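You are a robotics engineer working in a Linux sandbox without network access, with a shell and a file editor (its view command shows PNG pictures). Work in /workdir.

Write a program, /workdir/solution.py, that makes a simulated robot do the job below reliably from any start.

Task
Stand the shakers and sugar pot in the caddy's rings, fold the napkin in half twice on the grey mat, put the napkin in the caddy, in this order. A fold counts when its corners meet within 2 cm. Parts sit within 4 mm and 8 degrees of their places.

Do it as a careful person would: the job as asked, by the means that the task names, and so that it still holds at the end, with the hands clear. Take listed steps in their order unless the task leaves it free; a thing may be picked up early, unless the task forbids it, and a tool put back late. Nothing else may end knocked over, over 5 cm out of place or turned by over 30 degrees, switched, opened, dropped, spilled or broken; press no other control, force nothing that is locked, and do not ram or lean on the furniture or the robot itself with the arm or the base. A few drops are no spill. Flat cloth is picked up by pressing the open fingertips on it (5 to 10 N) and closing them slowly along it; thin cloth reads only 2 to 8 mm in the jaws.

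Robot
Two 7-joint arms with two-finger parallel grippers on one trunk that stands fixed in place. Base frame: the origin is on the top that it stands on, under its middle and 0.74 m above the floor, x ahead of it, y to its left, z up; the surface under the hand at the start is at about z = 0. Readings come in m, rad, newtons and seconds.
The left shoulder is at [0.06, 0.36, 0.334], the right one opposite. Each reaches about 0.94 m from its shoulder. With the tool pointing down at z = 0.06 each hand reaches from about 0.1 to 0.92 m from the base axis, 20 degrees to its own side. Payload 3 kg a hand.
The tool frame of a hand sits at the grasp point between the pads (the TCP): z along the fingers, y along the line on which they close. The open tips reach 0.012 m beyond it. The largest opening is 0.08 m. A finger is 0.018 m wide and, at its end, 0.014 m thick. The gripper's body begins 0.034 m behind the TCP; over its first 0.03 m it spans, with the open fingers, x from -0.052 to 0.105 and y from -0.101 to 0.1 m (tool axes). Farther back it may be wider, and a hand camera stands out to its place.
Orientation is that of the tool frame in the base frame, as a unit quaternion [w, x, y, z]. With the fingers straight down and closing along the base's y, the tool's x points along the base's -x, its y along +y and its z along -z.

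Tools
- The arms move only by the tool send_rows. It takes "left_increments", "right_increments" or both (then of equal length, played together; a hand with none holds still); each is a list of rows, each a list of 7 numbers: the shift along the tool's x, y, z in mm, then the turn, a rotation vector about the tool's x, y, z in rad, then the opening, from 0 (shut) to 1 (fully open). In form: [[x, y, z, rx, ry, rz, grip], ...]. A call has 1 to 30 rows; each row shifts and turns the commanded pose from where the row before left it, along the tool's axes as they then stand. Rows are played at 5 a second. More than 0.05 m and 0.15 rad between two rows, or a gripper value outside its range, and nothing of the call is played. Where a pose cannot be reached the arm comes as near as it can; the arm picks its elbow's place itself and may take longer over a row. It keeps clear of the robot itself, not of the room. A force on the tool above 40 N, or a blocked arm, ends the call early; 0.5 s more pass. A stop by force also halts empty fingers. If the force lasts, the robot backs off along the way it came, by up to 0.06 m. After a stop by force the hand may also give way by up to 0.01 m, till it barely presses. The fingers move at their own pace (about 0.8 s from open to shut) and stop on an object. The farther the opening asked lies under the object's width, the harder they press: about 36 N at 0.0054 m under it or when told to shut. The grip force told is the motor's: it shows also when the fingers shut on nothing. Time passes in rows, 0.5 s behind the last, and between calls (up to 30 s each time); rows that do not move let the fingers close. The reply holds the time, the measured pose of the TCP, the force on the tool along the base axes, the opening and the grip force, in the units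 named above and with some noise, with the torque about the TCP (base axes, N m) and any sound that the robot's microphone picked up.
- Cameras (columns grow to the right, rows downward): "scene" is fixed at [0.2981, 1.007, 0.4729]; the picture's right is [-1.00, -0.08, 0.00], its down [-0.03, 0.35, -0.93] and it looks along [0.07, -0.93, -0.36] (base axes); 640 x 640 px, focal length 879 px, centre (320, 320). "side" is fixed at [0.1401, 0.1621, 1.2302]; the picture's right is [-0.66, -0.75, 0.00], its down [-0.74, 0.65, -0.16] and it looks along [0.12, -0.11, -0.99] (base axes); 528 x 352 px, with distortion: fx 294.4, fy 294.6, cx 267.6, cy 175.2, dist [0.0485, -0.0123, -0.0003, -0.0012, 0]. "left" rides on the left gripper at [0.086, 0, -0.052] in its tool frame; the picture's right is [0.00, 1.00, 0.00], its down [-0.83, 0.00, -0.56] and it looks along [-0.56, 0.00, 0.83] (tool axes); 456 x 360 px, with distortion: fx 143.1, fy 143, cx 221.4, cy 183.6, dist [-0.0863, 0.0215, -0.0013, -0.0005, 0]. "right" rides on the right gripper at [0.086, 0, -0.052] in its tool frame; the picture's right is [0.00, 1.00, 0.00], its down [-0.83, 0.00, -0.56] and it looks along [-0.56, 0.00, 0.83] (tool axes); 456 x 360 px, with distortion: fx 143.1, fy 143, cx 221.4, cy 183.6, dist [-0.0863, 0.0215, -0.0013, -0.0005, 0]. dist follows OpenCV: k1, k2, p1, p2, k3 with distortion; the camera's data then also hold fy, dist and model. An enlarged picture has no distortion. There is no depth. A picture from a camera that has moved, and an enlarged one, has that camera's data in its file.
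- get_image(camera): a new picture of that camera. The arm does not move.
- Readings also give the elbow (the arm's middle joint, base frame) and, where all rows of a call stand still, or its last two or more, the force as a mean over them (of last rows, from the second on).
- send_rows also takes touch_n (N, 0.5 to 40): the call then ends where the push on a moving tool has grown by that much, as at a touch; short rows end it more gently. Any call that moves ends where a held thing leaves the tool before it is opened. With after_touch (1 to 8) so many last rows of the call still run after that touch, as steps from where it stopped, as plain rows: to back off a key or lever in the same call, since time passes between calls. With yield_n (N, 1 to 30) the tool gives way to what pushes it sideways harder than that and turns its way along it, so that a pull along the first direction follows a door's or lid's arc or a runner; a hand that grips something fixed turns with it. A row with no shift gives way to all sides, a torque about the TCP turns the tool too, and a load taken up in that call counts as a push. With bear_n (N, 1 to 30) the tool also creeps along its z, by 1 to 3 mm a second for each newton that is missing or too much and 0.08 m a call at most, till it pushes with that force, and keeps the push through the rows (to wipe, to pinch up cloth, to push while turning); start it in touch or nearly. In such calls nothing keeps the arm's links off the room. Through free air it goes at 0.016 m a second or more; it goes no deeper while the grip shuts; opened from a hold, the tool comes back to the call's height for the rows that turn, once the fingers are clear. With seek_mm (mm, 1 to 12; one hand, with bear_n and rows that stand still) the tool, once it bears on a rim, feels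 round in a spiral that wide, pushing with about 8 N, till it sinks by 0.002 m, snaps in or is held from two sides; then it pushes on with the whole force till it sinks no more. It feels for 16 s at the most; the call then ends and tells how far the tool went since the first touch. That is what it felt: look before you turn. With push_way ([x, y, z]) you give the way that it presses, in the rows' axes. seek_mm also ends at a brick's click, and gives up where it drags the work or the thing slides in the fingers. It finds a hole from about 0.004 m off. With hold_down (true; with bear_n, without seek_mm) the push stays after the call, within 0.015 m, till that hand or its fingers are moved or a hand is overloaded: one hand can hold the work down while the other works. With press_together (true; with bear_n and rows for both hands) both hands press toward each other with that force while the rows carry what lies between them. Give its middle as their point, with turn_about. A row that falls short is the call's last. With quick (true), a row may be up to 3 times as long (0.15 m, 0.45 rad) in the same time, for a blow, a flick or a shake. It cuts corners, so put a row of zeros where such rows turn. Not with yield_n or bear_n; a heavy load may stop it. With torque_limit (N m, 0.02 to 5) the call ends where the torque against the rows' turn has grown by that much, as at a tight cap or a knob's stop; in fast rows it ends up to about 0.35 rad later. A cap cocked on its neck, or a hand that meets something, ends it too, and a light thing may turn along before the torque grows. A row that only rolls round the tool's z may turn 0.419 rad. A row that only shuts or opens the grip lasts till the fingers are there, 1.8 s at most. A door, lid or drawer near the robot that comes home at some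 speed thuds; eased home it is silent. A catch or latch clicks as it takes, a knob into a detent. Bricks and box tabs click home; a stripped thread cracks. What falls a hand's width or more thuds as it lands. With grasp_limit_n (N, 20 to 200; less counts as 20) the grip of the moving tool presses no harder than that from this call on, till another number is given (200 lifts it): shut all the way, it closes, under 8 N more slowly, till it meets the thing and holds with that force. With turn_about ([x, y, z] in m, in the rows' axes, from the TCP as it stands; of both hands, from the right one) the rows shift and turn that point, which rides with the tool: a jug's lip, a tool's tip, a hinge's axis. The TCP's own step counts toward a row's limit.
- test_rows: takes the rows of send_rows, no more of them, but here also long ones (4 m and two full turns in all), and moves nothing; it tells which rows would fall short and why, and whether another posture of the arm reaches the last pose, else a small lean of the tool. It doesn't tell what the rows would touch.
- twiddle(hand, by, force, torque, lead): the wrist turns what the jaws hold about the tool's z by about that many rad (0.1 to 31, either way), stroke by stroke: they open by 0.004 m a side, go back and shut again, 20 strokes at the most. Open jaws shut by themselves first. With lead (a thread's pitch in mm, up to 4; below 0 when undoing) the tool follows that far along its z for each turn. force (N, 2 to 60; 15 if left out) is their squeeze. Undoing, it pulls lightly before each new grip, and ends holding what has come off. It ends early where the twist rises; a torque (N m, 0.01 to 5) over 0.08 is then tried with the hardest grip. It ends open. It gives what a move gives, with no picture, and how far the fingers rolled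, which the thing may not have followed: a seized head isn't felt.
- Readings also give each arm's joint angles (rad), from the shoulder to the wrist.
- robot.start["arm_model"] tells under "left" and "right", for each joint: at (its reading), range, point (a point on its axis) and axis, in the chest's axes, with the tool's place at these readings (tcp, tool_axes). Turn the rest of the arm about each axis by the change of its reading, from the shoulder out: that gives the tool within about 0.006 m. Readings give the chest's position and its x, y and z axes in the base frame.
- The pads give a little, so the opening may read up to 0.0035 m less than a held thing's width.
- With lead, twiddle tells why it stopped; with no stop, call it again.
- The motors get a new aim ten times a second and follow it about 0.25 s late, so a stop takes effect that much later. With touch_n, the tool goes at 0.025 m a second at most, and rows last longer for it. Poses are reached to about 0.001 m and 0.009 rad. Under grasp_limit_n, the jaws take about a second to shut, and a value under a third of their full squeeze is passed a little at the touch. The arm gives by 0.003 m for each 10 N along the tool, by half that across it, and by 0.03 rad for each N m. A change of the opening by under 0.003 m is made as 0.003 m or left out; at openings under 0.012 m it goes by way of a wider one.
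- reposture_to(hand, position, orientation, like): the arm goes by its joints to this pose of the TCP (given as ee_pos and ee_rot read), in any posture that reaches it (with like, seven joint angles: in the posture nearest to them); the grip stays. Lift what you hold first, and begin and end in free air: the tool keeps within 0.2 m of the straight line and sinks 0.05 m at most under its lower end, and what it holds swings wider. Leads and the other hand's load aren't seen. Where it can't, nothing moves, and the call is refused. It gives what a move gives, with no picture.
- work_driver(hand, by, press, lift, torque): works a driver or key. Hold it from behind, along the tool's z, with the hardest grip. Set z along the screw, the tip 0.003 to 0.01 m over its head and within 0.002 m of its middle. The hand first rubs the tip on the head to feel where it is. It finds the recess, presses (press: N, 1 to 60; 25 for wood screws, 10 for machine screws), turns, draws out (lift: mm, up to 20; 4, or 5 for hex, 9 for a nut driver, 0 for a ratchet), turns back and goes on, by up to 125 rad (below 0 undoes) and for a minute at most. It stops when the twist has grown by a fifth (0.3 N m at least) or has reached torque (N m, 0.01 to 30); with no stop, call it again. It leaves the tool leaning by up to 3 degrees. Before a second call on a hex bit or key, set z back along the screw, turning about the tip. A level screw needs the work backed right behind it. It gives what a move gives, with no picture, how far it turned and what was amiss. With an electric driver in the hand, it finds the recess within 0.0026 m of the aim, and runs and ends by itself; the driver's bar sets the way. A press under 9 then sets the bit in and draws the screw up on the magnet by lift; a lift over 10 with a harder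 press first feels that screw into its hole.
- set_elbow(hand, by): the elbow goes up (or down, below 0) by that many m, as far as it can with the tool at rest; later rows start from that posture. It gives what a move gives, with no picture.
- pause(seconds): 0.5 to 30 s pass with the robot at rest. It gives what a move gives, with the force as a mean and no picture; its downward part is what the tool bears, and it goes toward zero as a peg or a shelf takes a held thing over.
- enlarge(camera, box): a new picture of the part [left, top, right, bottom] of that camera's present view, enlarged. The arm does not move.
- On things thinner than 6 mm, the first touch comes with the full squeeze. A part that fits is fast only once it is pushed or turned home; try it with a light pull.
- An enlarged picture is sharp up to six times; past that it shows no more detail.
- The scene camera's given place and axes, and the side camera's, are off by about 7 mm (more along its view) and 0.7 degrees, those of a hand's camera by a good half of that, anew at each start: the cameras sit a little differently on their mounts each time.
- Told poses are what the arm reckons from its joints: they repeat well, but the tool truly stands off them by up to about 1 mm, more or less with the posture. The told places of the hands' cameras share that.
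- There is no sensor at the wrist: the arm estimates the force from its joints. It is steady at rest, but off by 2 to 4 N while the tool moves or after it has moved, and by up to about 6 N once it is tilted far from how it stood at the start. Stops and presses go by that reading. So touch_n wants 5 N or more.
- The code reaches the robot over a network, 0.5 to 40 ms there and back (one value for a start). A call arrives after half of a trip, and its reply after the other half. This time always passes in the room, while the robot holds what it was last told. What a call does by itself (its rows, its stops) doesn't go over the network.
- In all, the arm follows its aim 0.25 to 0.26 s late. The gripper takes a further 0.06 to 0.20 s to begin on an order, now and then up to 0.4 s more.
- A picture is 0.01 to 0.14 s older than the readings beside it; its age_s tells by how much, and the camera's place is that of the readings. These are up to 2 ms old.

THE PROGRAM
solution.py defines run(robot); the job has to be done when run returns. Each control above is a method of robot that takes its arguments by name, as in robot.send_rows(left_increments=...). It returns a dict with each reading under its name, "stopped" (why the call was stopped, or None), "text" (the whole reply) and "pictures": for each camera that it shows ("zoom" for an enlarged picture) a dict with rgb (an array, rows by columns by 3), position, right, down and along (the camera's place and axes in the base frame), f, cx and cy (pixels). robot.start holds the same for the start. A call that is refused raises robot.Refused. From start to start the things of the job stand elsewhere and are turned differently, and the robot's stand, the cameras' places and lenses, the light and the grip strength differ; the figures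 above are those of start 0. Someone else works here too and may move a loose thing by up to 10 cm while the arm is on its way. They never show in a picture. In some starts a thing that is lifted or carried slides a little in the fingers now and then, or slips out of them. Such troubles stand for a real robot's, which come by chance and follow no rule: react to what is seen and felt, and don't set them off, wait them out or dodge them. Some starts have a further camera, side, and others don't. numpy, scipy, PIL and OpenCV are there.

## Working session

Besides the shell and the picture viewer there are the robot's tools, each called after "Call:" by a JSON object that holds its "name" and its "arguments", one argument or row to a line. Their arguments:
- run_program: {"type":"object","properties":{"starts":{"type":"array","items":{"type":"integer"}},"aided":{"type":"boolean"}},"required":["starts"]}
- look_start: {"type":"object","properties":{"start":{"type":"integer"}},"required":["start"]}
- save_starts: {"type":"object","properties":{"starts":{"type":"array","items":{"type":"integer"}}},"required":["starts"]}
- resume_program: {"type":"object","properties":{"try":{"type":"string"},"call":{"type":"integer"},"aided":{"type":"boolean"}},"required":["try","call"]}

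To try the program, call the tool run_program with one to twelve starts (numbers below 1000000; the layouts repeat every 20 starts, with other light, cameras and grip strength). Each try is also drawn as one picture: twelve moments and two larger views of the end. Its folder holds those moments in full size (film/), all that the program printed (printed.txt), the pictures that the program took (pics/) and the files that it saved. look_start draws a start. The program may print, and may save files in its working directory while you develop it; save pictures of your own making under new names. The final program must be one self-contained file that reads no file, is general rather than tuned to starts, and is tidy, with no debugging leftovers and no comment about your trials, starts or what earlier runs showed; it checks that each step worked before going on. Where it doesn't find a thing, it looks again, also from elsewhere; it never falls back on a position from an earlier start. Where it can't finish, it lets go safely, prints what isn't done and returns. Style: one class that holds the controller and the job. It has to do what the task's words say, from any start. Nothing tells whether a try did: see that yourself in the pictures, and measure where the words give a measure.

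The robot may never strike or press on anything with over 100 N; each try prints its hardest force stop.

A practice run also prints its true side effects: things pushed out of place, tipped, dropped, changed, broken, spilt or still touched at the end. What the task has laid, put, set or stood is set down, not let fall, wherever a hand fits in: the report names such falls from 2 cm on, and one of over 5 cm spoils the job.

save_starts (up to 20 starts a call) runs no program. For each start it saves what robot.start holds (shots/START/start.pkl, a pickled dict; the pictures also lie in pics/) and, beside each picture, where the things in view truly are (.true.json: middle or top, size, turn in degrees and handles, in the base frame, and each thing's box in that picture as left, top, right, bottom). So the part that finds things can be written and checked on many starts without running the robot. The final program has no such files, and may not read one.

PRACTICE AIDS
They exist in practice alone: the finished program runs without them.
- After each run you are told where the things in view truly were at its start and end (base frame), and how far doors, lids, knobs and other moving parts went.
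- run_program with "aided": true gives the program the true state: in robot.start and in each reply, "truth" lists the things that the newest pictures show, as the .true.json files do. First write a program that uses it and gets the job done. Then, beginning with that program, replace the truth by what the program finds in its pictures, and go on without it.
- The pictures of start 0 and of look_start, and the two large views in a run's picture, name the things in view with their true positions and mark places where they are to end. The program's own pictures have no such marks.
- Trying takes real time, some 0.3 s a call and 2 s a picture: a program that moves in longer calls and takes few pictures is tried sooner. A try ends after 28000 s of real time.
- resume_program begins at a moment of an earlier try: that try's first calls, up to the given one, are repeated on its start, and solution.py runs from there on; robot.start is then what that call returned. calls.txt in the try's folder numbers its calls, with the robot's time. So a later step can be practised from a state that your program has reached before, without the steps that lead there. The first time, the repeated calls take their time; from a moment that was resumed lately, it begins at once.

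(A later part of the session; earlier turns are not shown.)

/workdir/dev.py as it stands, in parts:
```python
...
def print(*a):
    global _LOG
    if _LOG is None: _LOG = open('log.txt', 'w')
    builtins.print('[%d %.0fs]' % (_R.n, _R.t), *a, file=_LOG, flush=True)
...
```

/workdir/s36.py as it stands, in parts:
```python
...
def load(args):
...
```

View /workdir/v/m0.png

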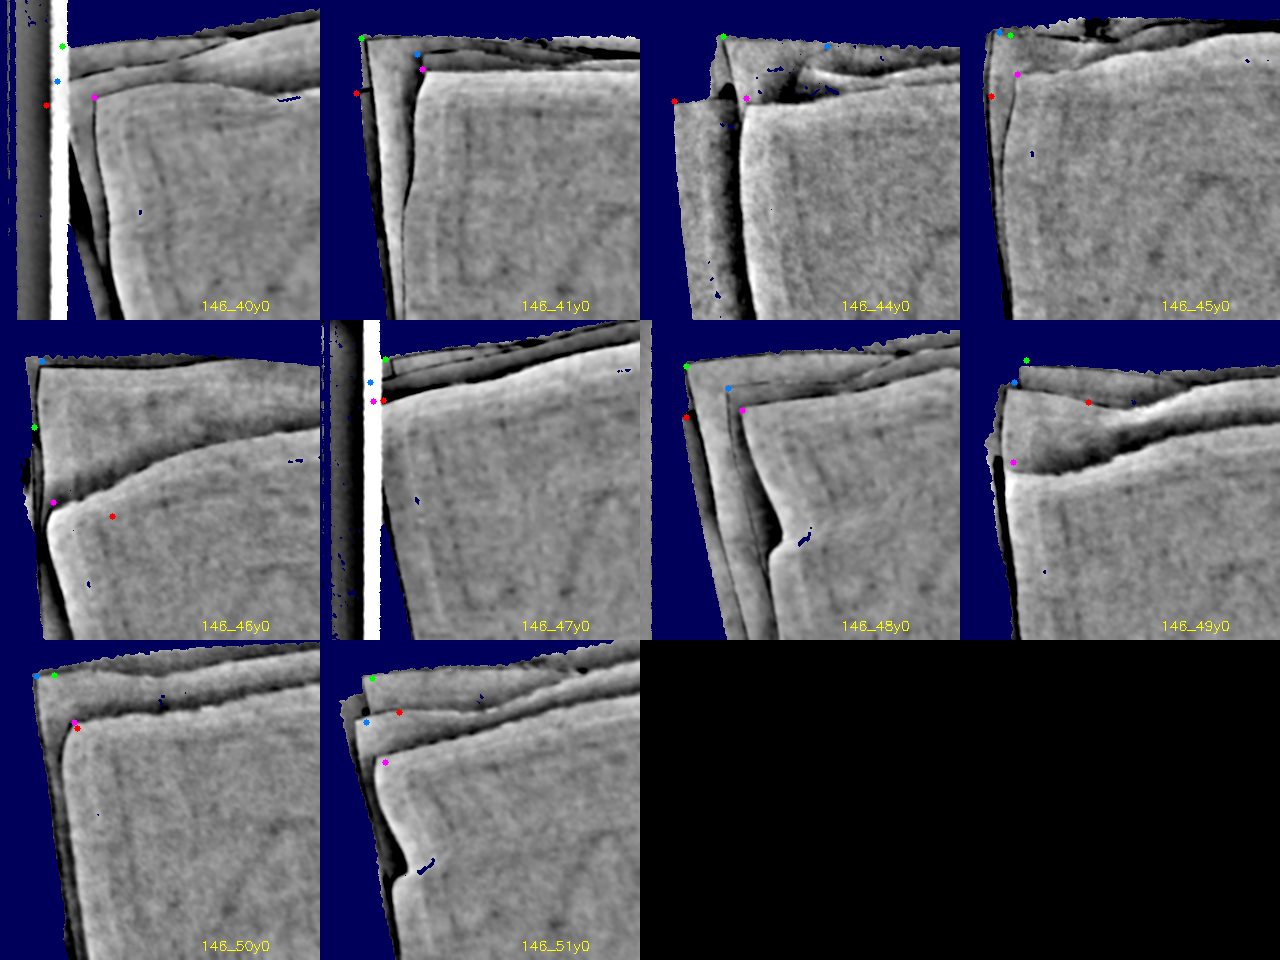

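View /workdir/v/m.png

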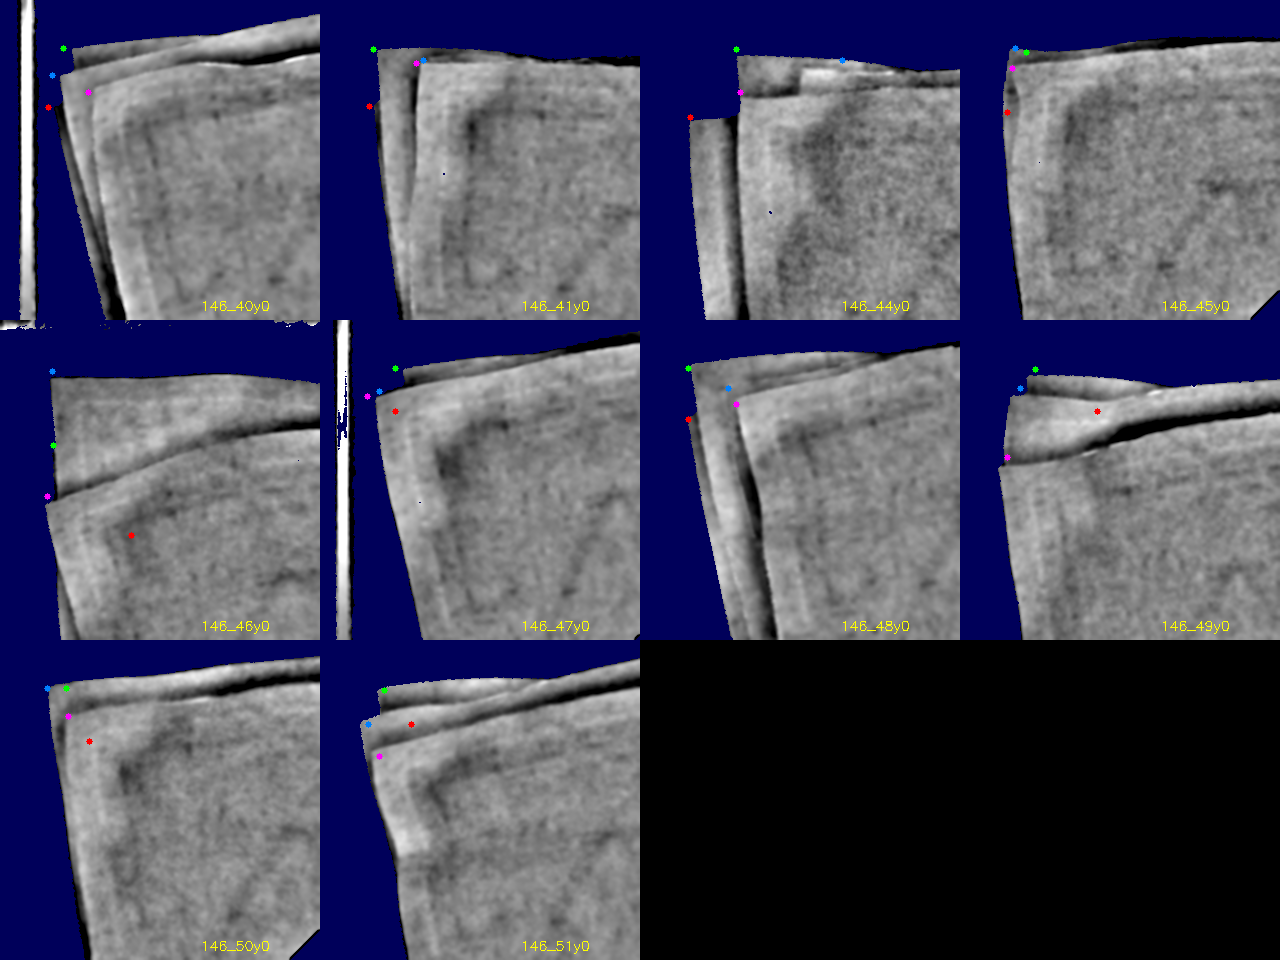

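```bash
cd /workdir && cat > s39.py <<'EOF'
import numpy as np,re,ast,glob
from s36 import load
S={}
for d,V,K1,K2,K3,E,L in load(['143','144']):
    if K3 is not None and np.abs(K2-K2[0]).max()<45 and not(d[14:17]=='144' and V=='1'): S.setdefault(d[14:17],[]).append(K3-K3[0])
T="""490 37 6 502 40 6 497 41 12 494 36 12
491 41 6 504 43 6 501 41 22 492 37 6
514 34 7 525 29 6 517 36 18 510 40 7
524 14 6 534 17 6 520 24 21 520 17 6
493 32 6 506 28 6 489 45 15 483 42 6
516 33 7 522 27 6 509 32 18 492 37 15
478 50 6 493 60 6 492 45 17 477 46 7
505 24 7 524 22 6 501 41 17 496 35 6
500 37 6 512 39 6 509 40 19 497 39 6
493 32 6 507 31 6 496 45 22 488 41 6
497 29 12 505 44 6 504 38 23 499 45 7
502 43 7 514 40 6 510 44 19 502 43 15"""
for l in T.split('\n'):
    K=np.array(l.split(),float).reshape(4,3)[[1,0,3,2]]; S.setdefault('145',[]).append(K-K[0])
sp=lambda K,n=3:np.linalg.norm((K[:,None]-K)[...,:n],axis=2).max()
rng=np.random.default_rng(0)
def act(K,s):
    K=K.copy(); K[3,:2]+=0.8*s+rng.normal(0,1.5,2); K[2,:2]+=s*[0.4,0.65 if s[1]<0 else 0.2]+rng.normal(0,1,2); K[3,2]-=0.7; return K
def rule(name,K,gx,gy):
    if name=='outline': t=K[:,:2].min(0)+[gx,gy]
    if name=='B': t=np.array([(K[1,0] if K[1,1]<K[2:,1].min()-3 else K[1:,0].min())+gx,K[:,1].min()+gy])
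    if name=='oracle': t=(K[:3,:2].min(0)+K[:3,:2].max(0))/2+[gx-7,gy-2]
    return (t-K[3,:2]+rng.normal(0,1.5,2))/0.8
for r in S: print(r,np.mean(S[r],0).round(1).tolist())
for mean in (-12,-9,-6,-3,0):
    Ks=[]
    for r in S:
        off=mean-np.mean(S[r],0)[2:,0].mean()
        for K in S[r]: K=K.copy(); K[2:,0]+=off; Ks.append(K)
    s='top x %3d none %.2f xy %.2f |'%(mean,np.mean([sp(K)<=20 for K in Ks]),np.mean([sp(K,2)<=20 for K in Ks]))
    for name,gx,gy in (('outline',7,2),('outline',9,3),('B',7,2),('B',6,4),('oracle',7,2)):
        o=[]
        for K in Ks*30:
            for _ in range(3):
                m=rule(name,K,gx,gy)
                if np.linalg.norm(m)<5: break
                K=act(K,m)
            o.append((sp(K)<=20,sp(K,2)<=20))
        s+=' %s(%d,%d) %.2f %.2f |'%(name,gx,gy,*np.mean(o,0))
    print(s)
EOF
python3 s39.py; python3 s12.py 146 -s | cut -c1-50; python3 s36.py 146 | head -0; for s in 40 41 42 43 44 45 46 47 48 49 50 51; do grep -h "K seen1" runs/146_start$s/log.txt | head -1 | python3 -c "
import sys,re,ast,numpy as np
K=np.array(ast.literal_eval(re.search(r'(\[\[.*\]\])',sys.stdin.read()).group(1))); print($s,K[0]-K[1],K[3]-K[2])"; done
```

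```text
143 [[0.0, 0.0, 0.0], [-12.5, -0.8, 0.0], [-18.5, -2.4, 1.8], [-10.7, -0.2, 11.2]]
144 [[0.0, 0.0, 0.0], [-10.5, -6.2, 0.5], [-10.7, -1.5, 2.8], [-1.3, 1.8, 13.0]]
145 [[0.0, 0.0, 0.0], [-12.1, -1.2, 0.8], [-16.5, 3.2, 2.2], [-8.6, 4.3, 12.6]]
top x -12 none 0.47 xy 0.60 | outline(7,2) 0.49 0.52 | outline(9,3) 0.54 0.57 | B(7,2) 0.53 0.56 | B(6,4) 0.55 0.58 | oracle(7,2) 0.60 0.61 |
top x  -9 none 0.53 xy 0.70 | outline(7,2) 0.56 0.60 | outline(9,3) 0.61 0.65 | B(7,2) 0.59 0.63 | B(6,4) 0.62 0.64 | oracle(7,2) 0.66 0.67 |
top x  -6 none 0.47 xy 0.73 | outline(7,2) 0.62 0.68 | outline(9,3) 0.66 0.75 | B(7,2) 0.63 0.68 | B(6,4) 0.67 0.70 | oracle(7,2) 0.75 0.79 |
top x  -3 none 0.40 xy 0.77 | outline(7,2) 0.72 0.77 | outline(9,3) 0.79 0.83 | B(7,2) 0.73 0.78 | B(6,4) 0.74 0.77 | oracle(7,2) 0.86 0.88 |
top x   0 none 0.30 xy 0.50 | outline(7,2) 0.76 0.81 | outline(9,3) 0.80 0.86 | B(7,2) 0.78 0.83 | B(6,4) 0.82 0.84 | oracle(7,2) 0.90 0.91 |
40 0: n3 F1 13,14 | 176 | 176 w25 | 16
41 1: n3 F1 12,14 | 18 | 18 w32 | 19
42 0: n3 F1 16,28 | 162 | 161 w92 | 77
43 1: n5 F1 17,14 | 197 w28 | 200 T1  an arm fell 
44 0: n2 F1 12,19 | 31 | 32 w31 | 33
45 1: n2 F1 14,16 | 15 | 15 w35 | 17
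46 0: n3 F1 15,13 | 43 | 46 w32 | 52
47 1: n3 F1 15,18 | 17 | 17 w27 | 11
48 0: n3 F1 15,15 | 174 | 173 w31 | 13
49 1: n3 F1 18,13 | 30 | 30 w32 | 26
50 0: n2 F1 16,13 | 25 | 24 w31 | 18
51 1: n3 F1 16,17 | 26 | 26 w30 | 17
40 [-9 -8  7] [-12  -3   6]
41 [-8 -5  8] [-13   4   7]
42 [-10 -11   6] [-22 -15  11]
43 [ -4 -15   4] [-9 -6  9]
44 [-5 -9  7] [-10   7  16]
45 [-11  -1   9] [-16  -4   7]
46 [-8 -7  6] [-13   1   7]
47 [-10  -6  10] [-15  -6  10]
48 [-8 -6  7] [-14   0   7]
49 [ -6 -14   6] [-10  -1   9]
50 [ -9 -10   6] [-12  -4   5]
51 [-9 -8  6] [-15  -4   9]Exception ignored on flushing sys.stdout:
BrokenPipeError: [Errno 32] Broken pipe
```

```bash
cd /workdir && wc -l src/*.py && cat src/05_const.py && cat e.py
```

```text
   12 src/00_head.py
   68 src/05_const.py
   70 src/10_geom.py
  126 src/20_pics.py
  183 src/30_things.py
  192 src/40_napkin.py
   43 src/45_hand.py
  191 src/60_ctrl.py
  253 src/70_stand.py
  493 src/80_napkin.py
    4 src/90_run.py
 1635 total
OTHER = {"left": "right", "right": "left"}
FULL_OPENING, CLEAR_HEIGHT, STEEP = 0.08, 0.15, 0.9
WRIST_MIDDLE, WRIST_RANGE = {"left": -0.785, "right": 0.785}, 2.7
SURVEY_POSES = (("right", (0.27, 0.24), (0.09, -0.28)), ("right", (0.27, 0.24), (0.05, -0.08)),
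                ("left", (0.27, 0.24), (0.15, 0.23)), ("right", (0.3, -0.15), (0.12, -0.15)),
                ("left", (0.45, 0.2), (0.0, 0.12)), ("right", (0.4, -0.15), (0.03, 0.15)))

# The caddy's shape in its own frame: origin in the tray's middle, rings toward -x.
TRAY_HALF, TRAY_WALL, CADDY_FLOOR, CADDY_TOP = 0.1155, 0.004, 0.005, 0.026
RING_WALL = 0.0027
RINGS = (("shaker", (-0.147, -0.0777), 0.019), ("sugar pot", (-0.147, 0.0), 0.026),
         ("shaker", (-0.147, 0.0777), 0.019))

# Outline and rims (radius, height) of each thing, and where its colour speaks for or against it (the same, weight).
THINGS = {
    "shaker": {"radius": 0.017, "hold": 0.049, "rims": ((0.0158, 0.0555),),
               "outline": ((0.0165, 0.0), (0.017, 0.05), (0.0158, 0.0655), (0.012, 0.07), (0.007, 0.073)),
               "bands": ((0.017, 0.036, 0.33), (0.017, 0.041, 0.33), (0.017, 0.046, 0.33), (0.047, 0.036, -1.0),
                         (0.008, 0.065, -1.0))},
    "sugar pot": {"radius": 0.024, "hold": 0.046, "rims": ((0.022, 0.049), (0.022, 0.053)),
                  "outline": ((0.0235, 0.0), (0.024, 0.045), (0.022, 0.053)),
                  "bands": ((0.024, 0.012, 0.3), (0.024, 0.03, 0.4), (0.024, 0.039, -0.5), (0.024, 0.046, 0.7),
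                            (0.054, 0.016, -1.0), (0.008, 0.065, -1.0))},
}
THING_TOP = 0.073
# Where, from a ring's middle, a thing is lowered until it goes in.
FEELING_ROUND = [radius * np.array([np.cos(angle), np.sin(angle)]) for radius, count in ((0, 1), (0.003, 6), (0.0057, 10))
                 for angle in np.arange(count) * 2 * np.pi / count]
ANY_YAW = (None, *np.arange(24) * np.pi / 12)
Thing = namedtuple("Thing", "kind place yaw floor")
Corner = namedtuple("Corner", "point inward merit index")
NAPKIN = 0.335
# A grip: where the inner fingertip stands, the level direction from the outer tip to it, the direction along the edge
# away from the corner, how far that place is from the edge (flap) and from the corner (margin), and the tips' gap.
Grip = namedtuple("Grip", "place inward along rotation flap margin gap")
MARGIN, FLAP, RUN_UP, STROKE = 0.02, 0.035, 0.021, 0.074
SLIDE_MARGIN, FOLD_MARGIN, DOUBLE_MARGINS, DOUBLE_FLAP = 0.025, 0.04, (0.022, 0.033), 0.044
SPINE_FLAP, SPINE_SHIFT = 0.047, 0.025
# The tool's height with its fingertips on the bare mat.
TIP_HEIGHT, TIP_THICKNESS = 0.012, 0.014
# To pinch so many layers: how much lower the tool aims, and how much higher the inner fingertip is than the outer.
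PINCHES = {1: (0.0015, 0.0008), 2: (0.0014, 0.002), 4: (0.003, 0.0008)}
# A layer of the cloth, lying loose and under a fingertip.
LAYER, SQUASHED = 0.002, 0.0008
# For each fold, the arc on which the held edge comes down: how far short of its place, and how high.
LANDINGS = (((0.115, 0.1), (0.085, 0.07), (0.058, 0.043), (0.036, 0.026), (0.026, 0.022), (0.016, 0.019),
             (0.007, 0.015), (0.001, 0.01)),
            ((0.07, 0.112), (0.046, 0.082), (0.028, 0.047), (0.019, 0.026), (0.016, 0.022), (0.008, 0.019),
             (0.004, 0.015), (0.001, 0.01)))
# The way of the held edge before the second fold: how far back from the farthest place, and how high.
RAISING = ((0.0, 0.19), (0.02, 0.125), (0.04, 0.115))
# For each fold, how much farther and inward the hands go, for the cloth that the pinch and the fold take up.
ALLOWANCES = ({"left": (0.02, -0.0105), "right": (0.011, 0.0065)},
              {"left": (0.006, 0.0035), "right": (0.004, -0.0035)})
# Where, from its middle, the open fingers press the first fold flat.
CREASING = (0.047, -0.047, -0.094, 0.094)
PACES = (0.015, 0.008)
# How much of the lower half's sliding, early in the second fold, the hands follow.
FOLLOW = 0.7
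# To trail the hanging napkin face down: how far in from the mat's left edge the hands are, how high, and their lean.
UNFURL = ((0.0, 0.35, 0.35), (0.03, 0.315, 0.35), (0.11, 0.27, 0.35), (0.24, 0.12, 0.15), (0.29, 0.07, 0.05))
# To lift it from there and drape it face up: how far back from the lane's end the hands are, how high, and their lean.
DRAPE = ((0.06, 0.15, 0.2), (0.05, 0.25, 0.4), (0.0, 0.37, 0.5), (0.0, 0.35, 0.5), (0.03, 0.315, 0.5), (0.11, 0.27, 0.35),
         (0.22, 0.16, 0.1))
# The way of the folded napkin's closed edge into the tray: how far short of its place, and how high.
TRAIL = 0.045
OVER_RIM = ((0.17, 0.075), (0.06, 0.075), (0.03, 0.055), (0.003, 0.025), (0.0, 0.012), (0.0, CADDY_FLOOR + 0.004))
ROUNDS, TURNS = 16, 4
from scipy.optimize import minimize
def views(job, corner, floor, tag):
    d = direction(np.pi / 4)
    job.travel("right", at(corner - 0.014 * d, floor + 0.1), pointing_down(np.pi / 4), FULL_OPENING, height=0.12)
    job.look("right", corner + 0.015 * d, 0.05, 0.02)
    job.move({"right": [(at(corner + 0.086 * d, floor + 0.1),)]})
    job.look("right", corner + 0.015 * d, 0.05, 0.02)
    return trueK(job, tag, False)
def best(K):
    K = K.copy(); K[2, 2] = K[1, 2] + 0.012; K[3, 2] = K[1, 2] + 0.004
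    def cost(s):
        P = K.copy(); P[2:, :2] += s / 1000
        return (np.linalg.norm(P[:2, None] - P[2:], axis=2) ** 8).sum() ** 0.125 * 1000
    return minimize(cost, np.zeros(2), method="Nelder-Mead", options={"initial_simplex": [[0, 0], [5, 0], [0, 5]]}).x / 1000
def nudge(job, corner, shift, floor, yaw, press):
    grip = Grip(corner + 0.045 - shift / 2, unit(shift), None, pointing_down(yaw), 0, 0, 0)
    job.travel("right", *waypoint(grip, 0.0, floor + 0.06), height=0.12)
    job.bend_wrist("right")
    z = floor + 4 * SQUASHED + press
    job.carry({"right": grip}, [(0.0, z + h) for h in (0.04, 0.03, 0.02, 0.012, 0.006, 0.002, 0.0, 0.0, 0.0)], 0.02)
    f = job.reading["right_ft_force"]
    job.carry({"right": grip}, [(length(shift), z)] * 3, 0.003)
    print("nudge", (shift * 1000).round(1).tolist(), np.round(f, 1).tolist(), np.round(job.reading["right_ft_force"], 1).tolist())
    trueK(job, "pressed")
    job.carry({"right": grip}, [(length(shift), z + h) for h in (0.003, 0.01, 0.03, 0.07)], 0.02)
def square(job, floor, yaw, press, tag):
    job.park("left")
    K = trueK(job, "x")
    corner = K.mean(0)[:2]
    K = views(job, corner, floor, tag + "0")
    for i in range(2):
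        shift = best(K)
        if i == 0 and length(shift) < 0.007: shift = 0.01 * direction(layout(job) * 2.4)
        elif length(shift) < 0.003: break
        nudge(job, corner, shift, floor, yaw, press)
        K = views(job, corner, floor, tag + str(i + 1))
class Job2(CaddyJob):
    def put_in_caddy(self, corners):
        if not self.turns and not getattr(self, "done", 0):
            self.done = 1
            square(self, 0.0, 0.0, PRESS, "mat")
            corners = quadrangle(self.see_napkin())
        super().put_in_caddy(corners)
        if not self.turns: square(self, CADDY_FLOOR, np.pi, PRESS, "tray")
CaddyJob = Job2
@guarded
def run(robot):
    global PRESS
    job = begin(robot); V = layout(job) % 2; print('VAR', V); PRESS = (-0.0012, 0.002)[V]
    skip_things(job); job.serve_napkin()
```

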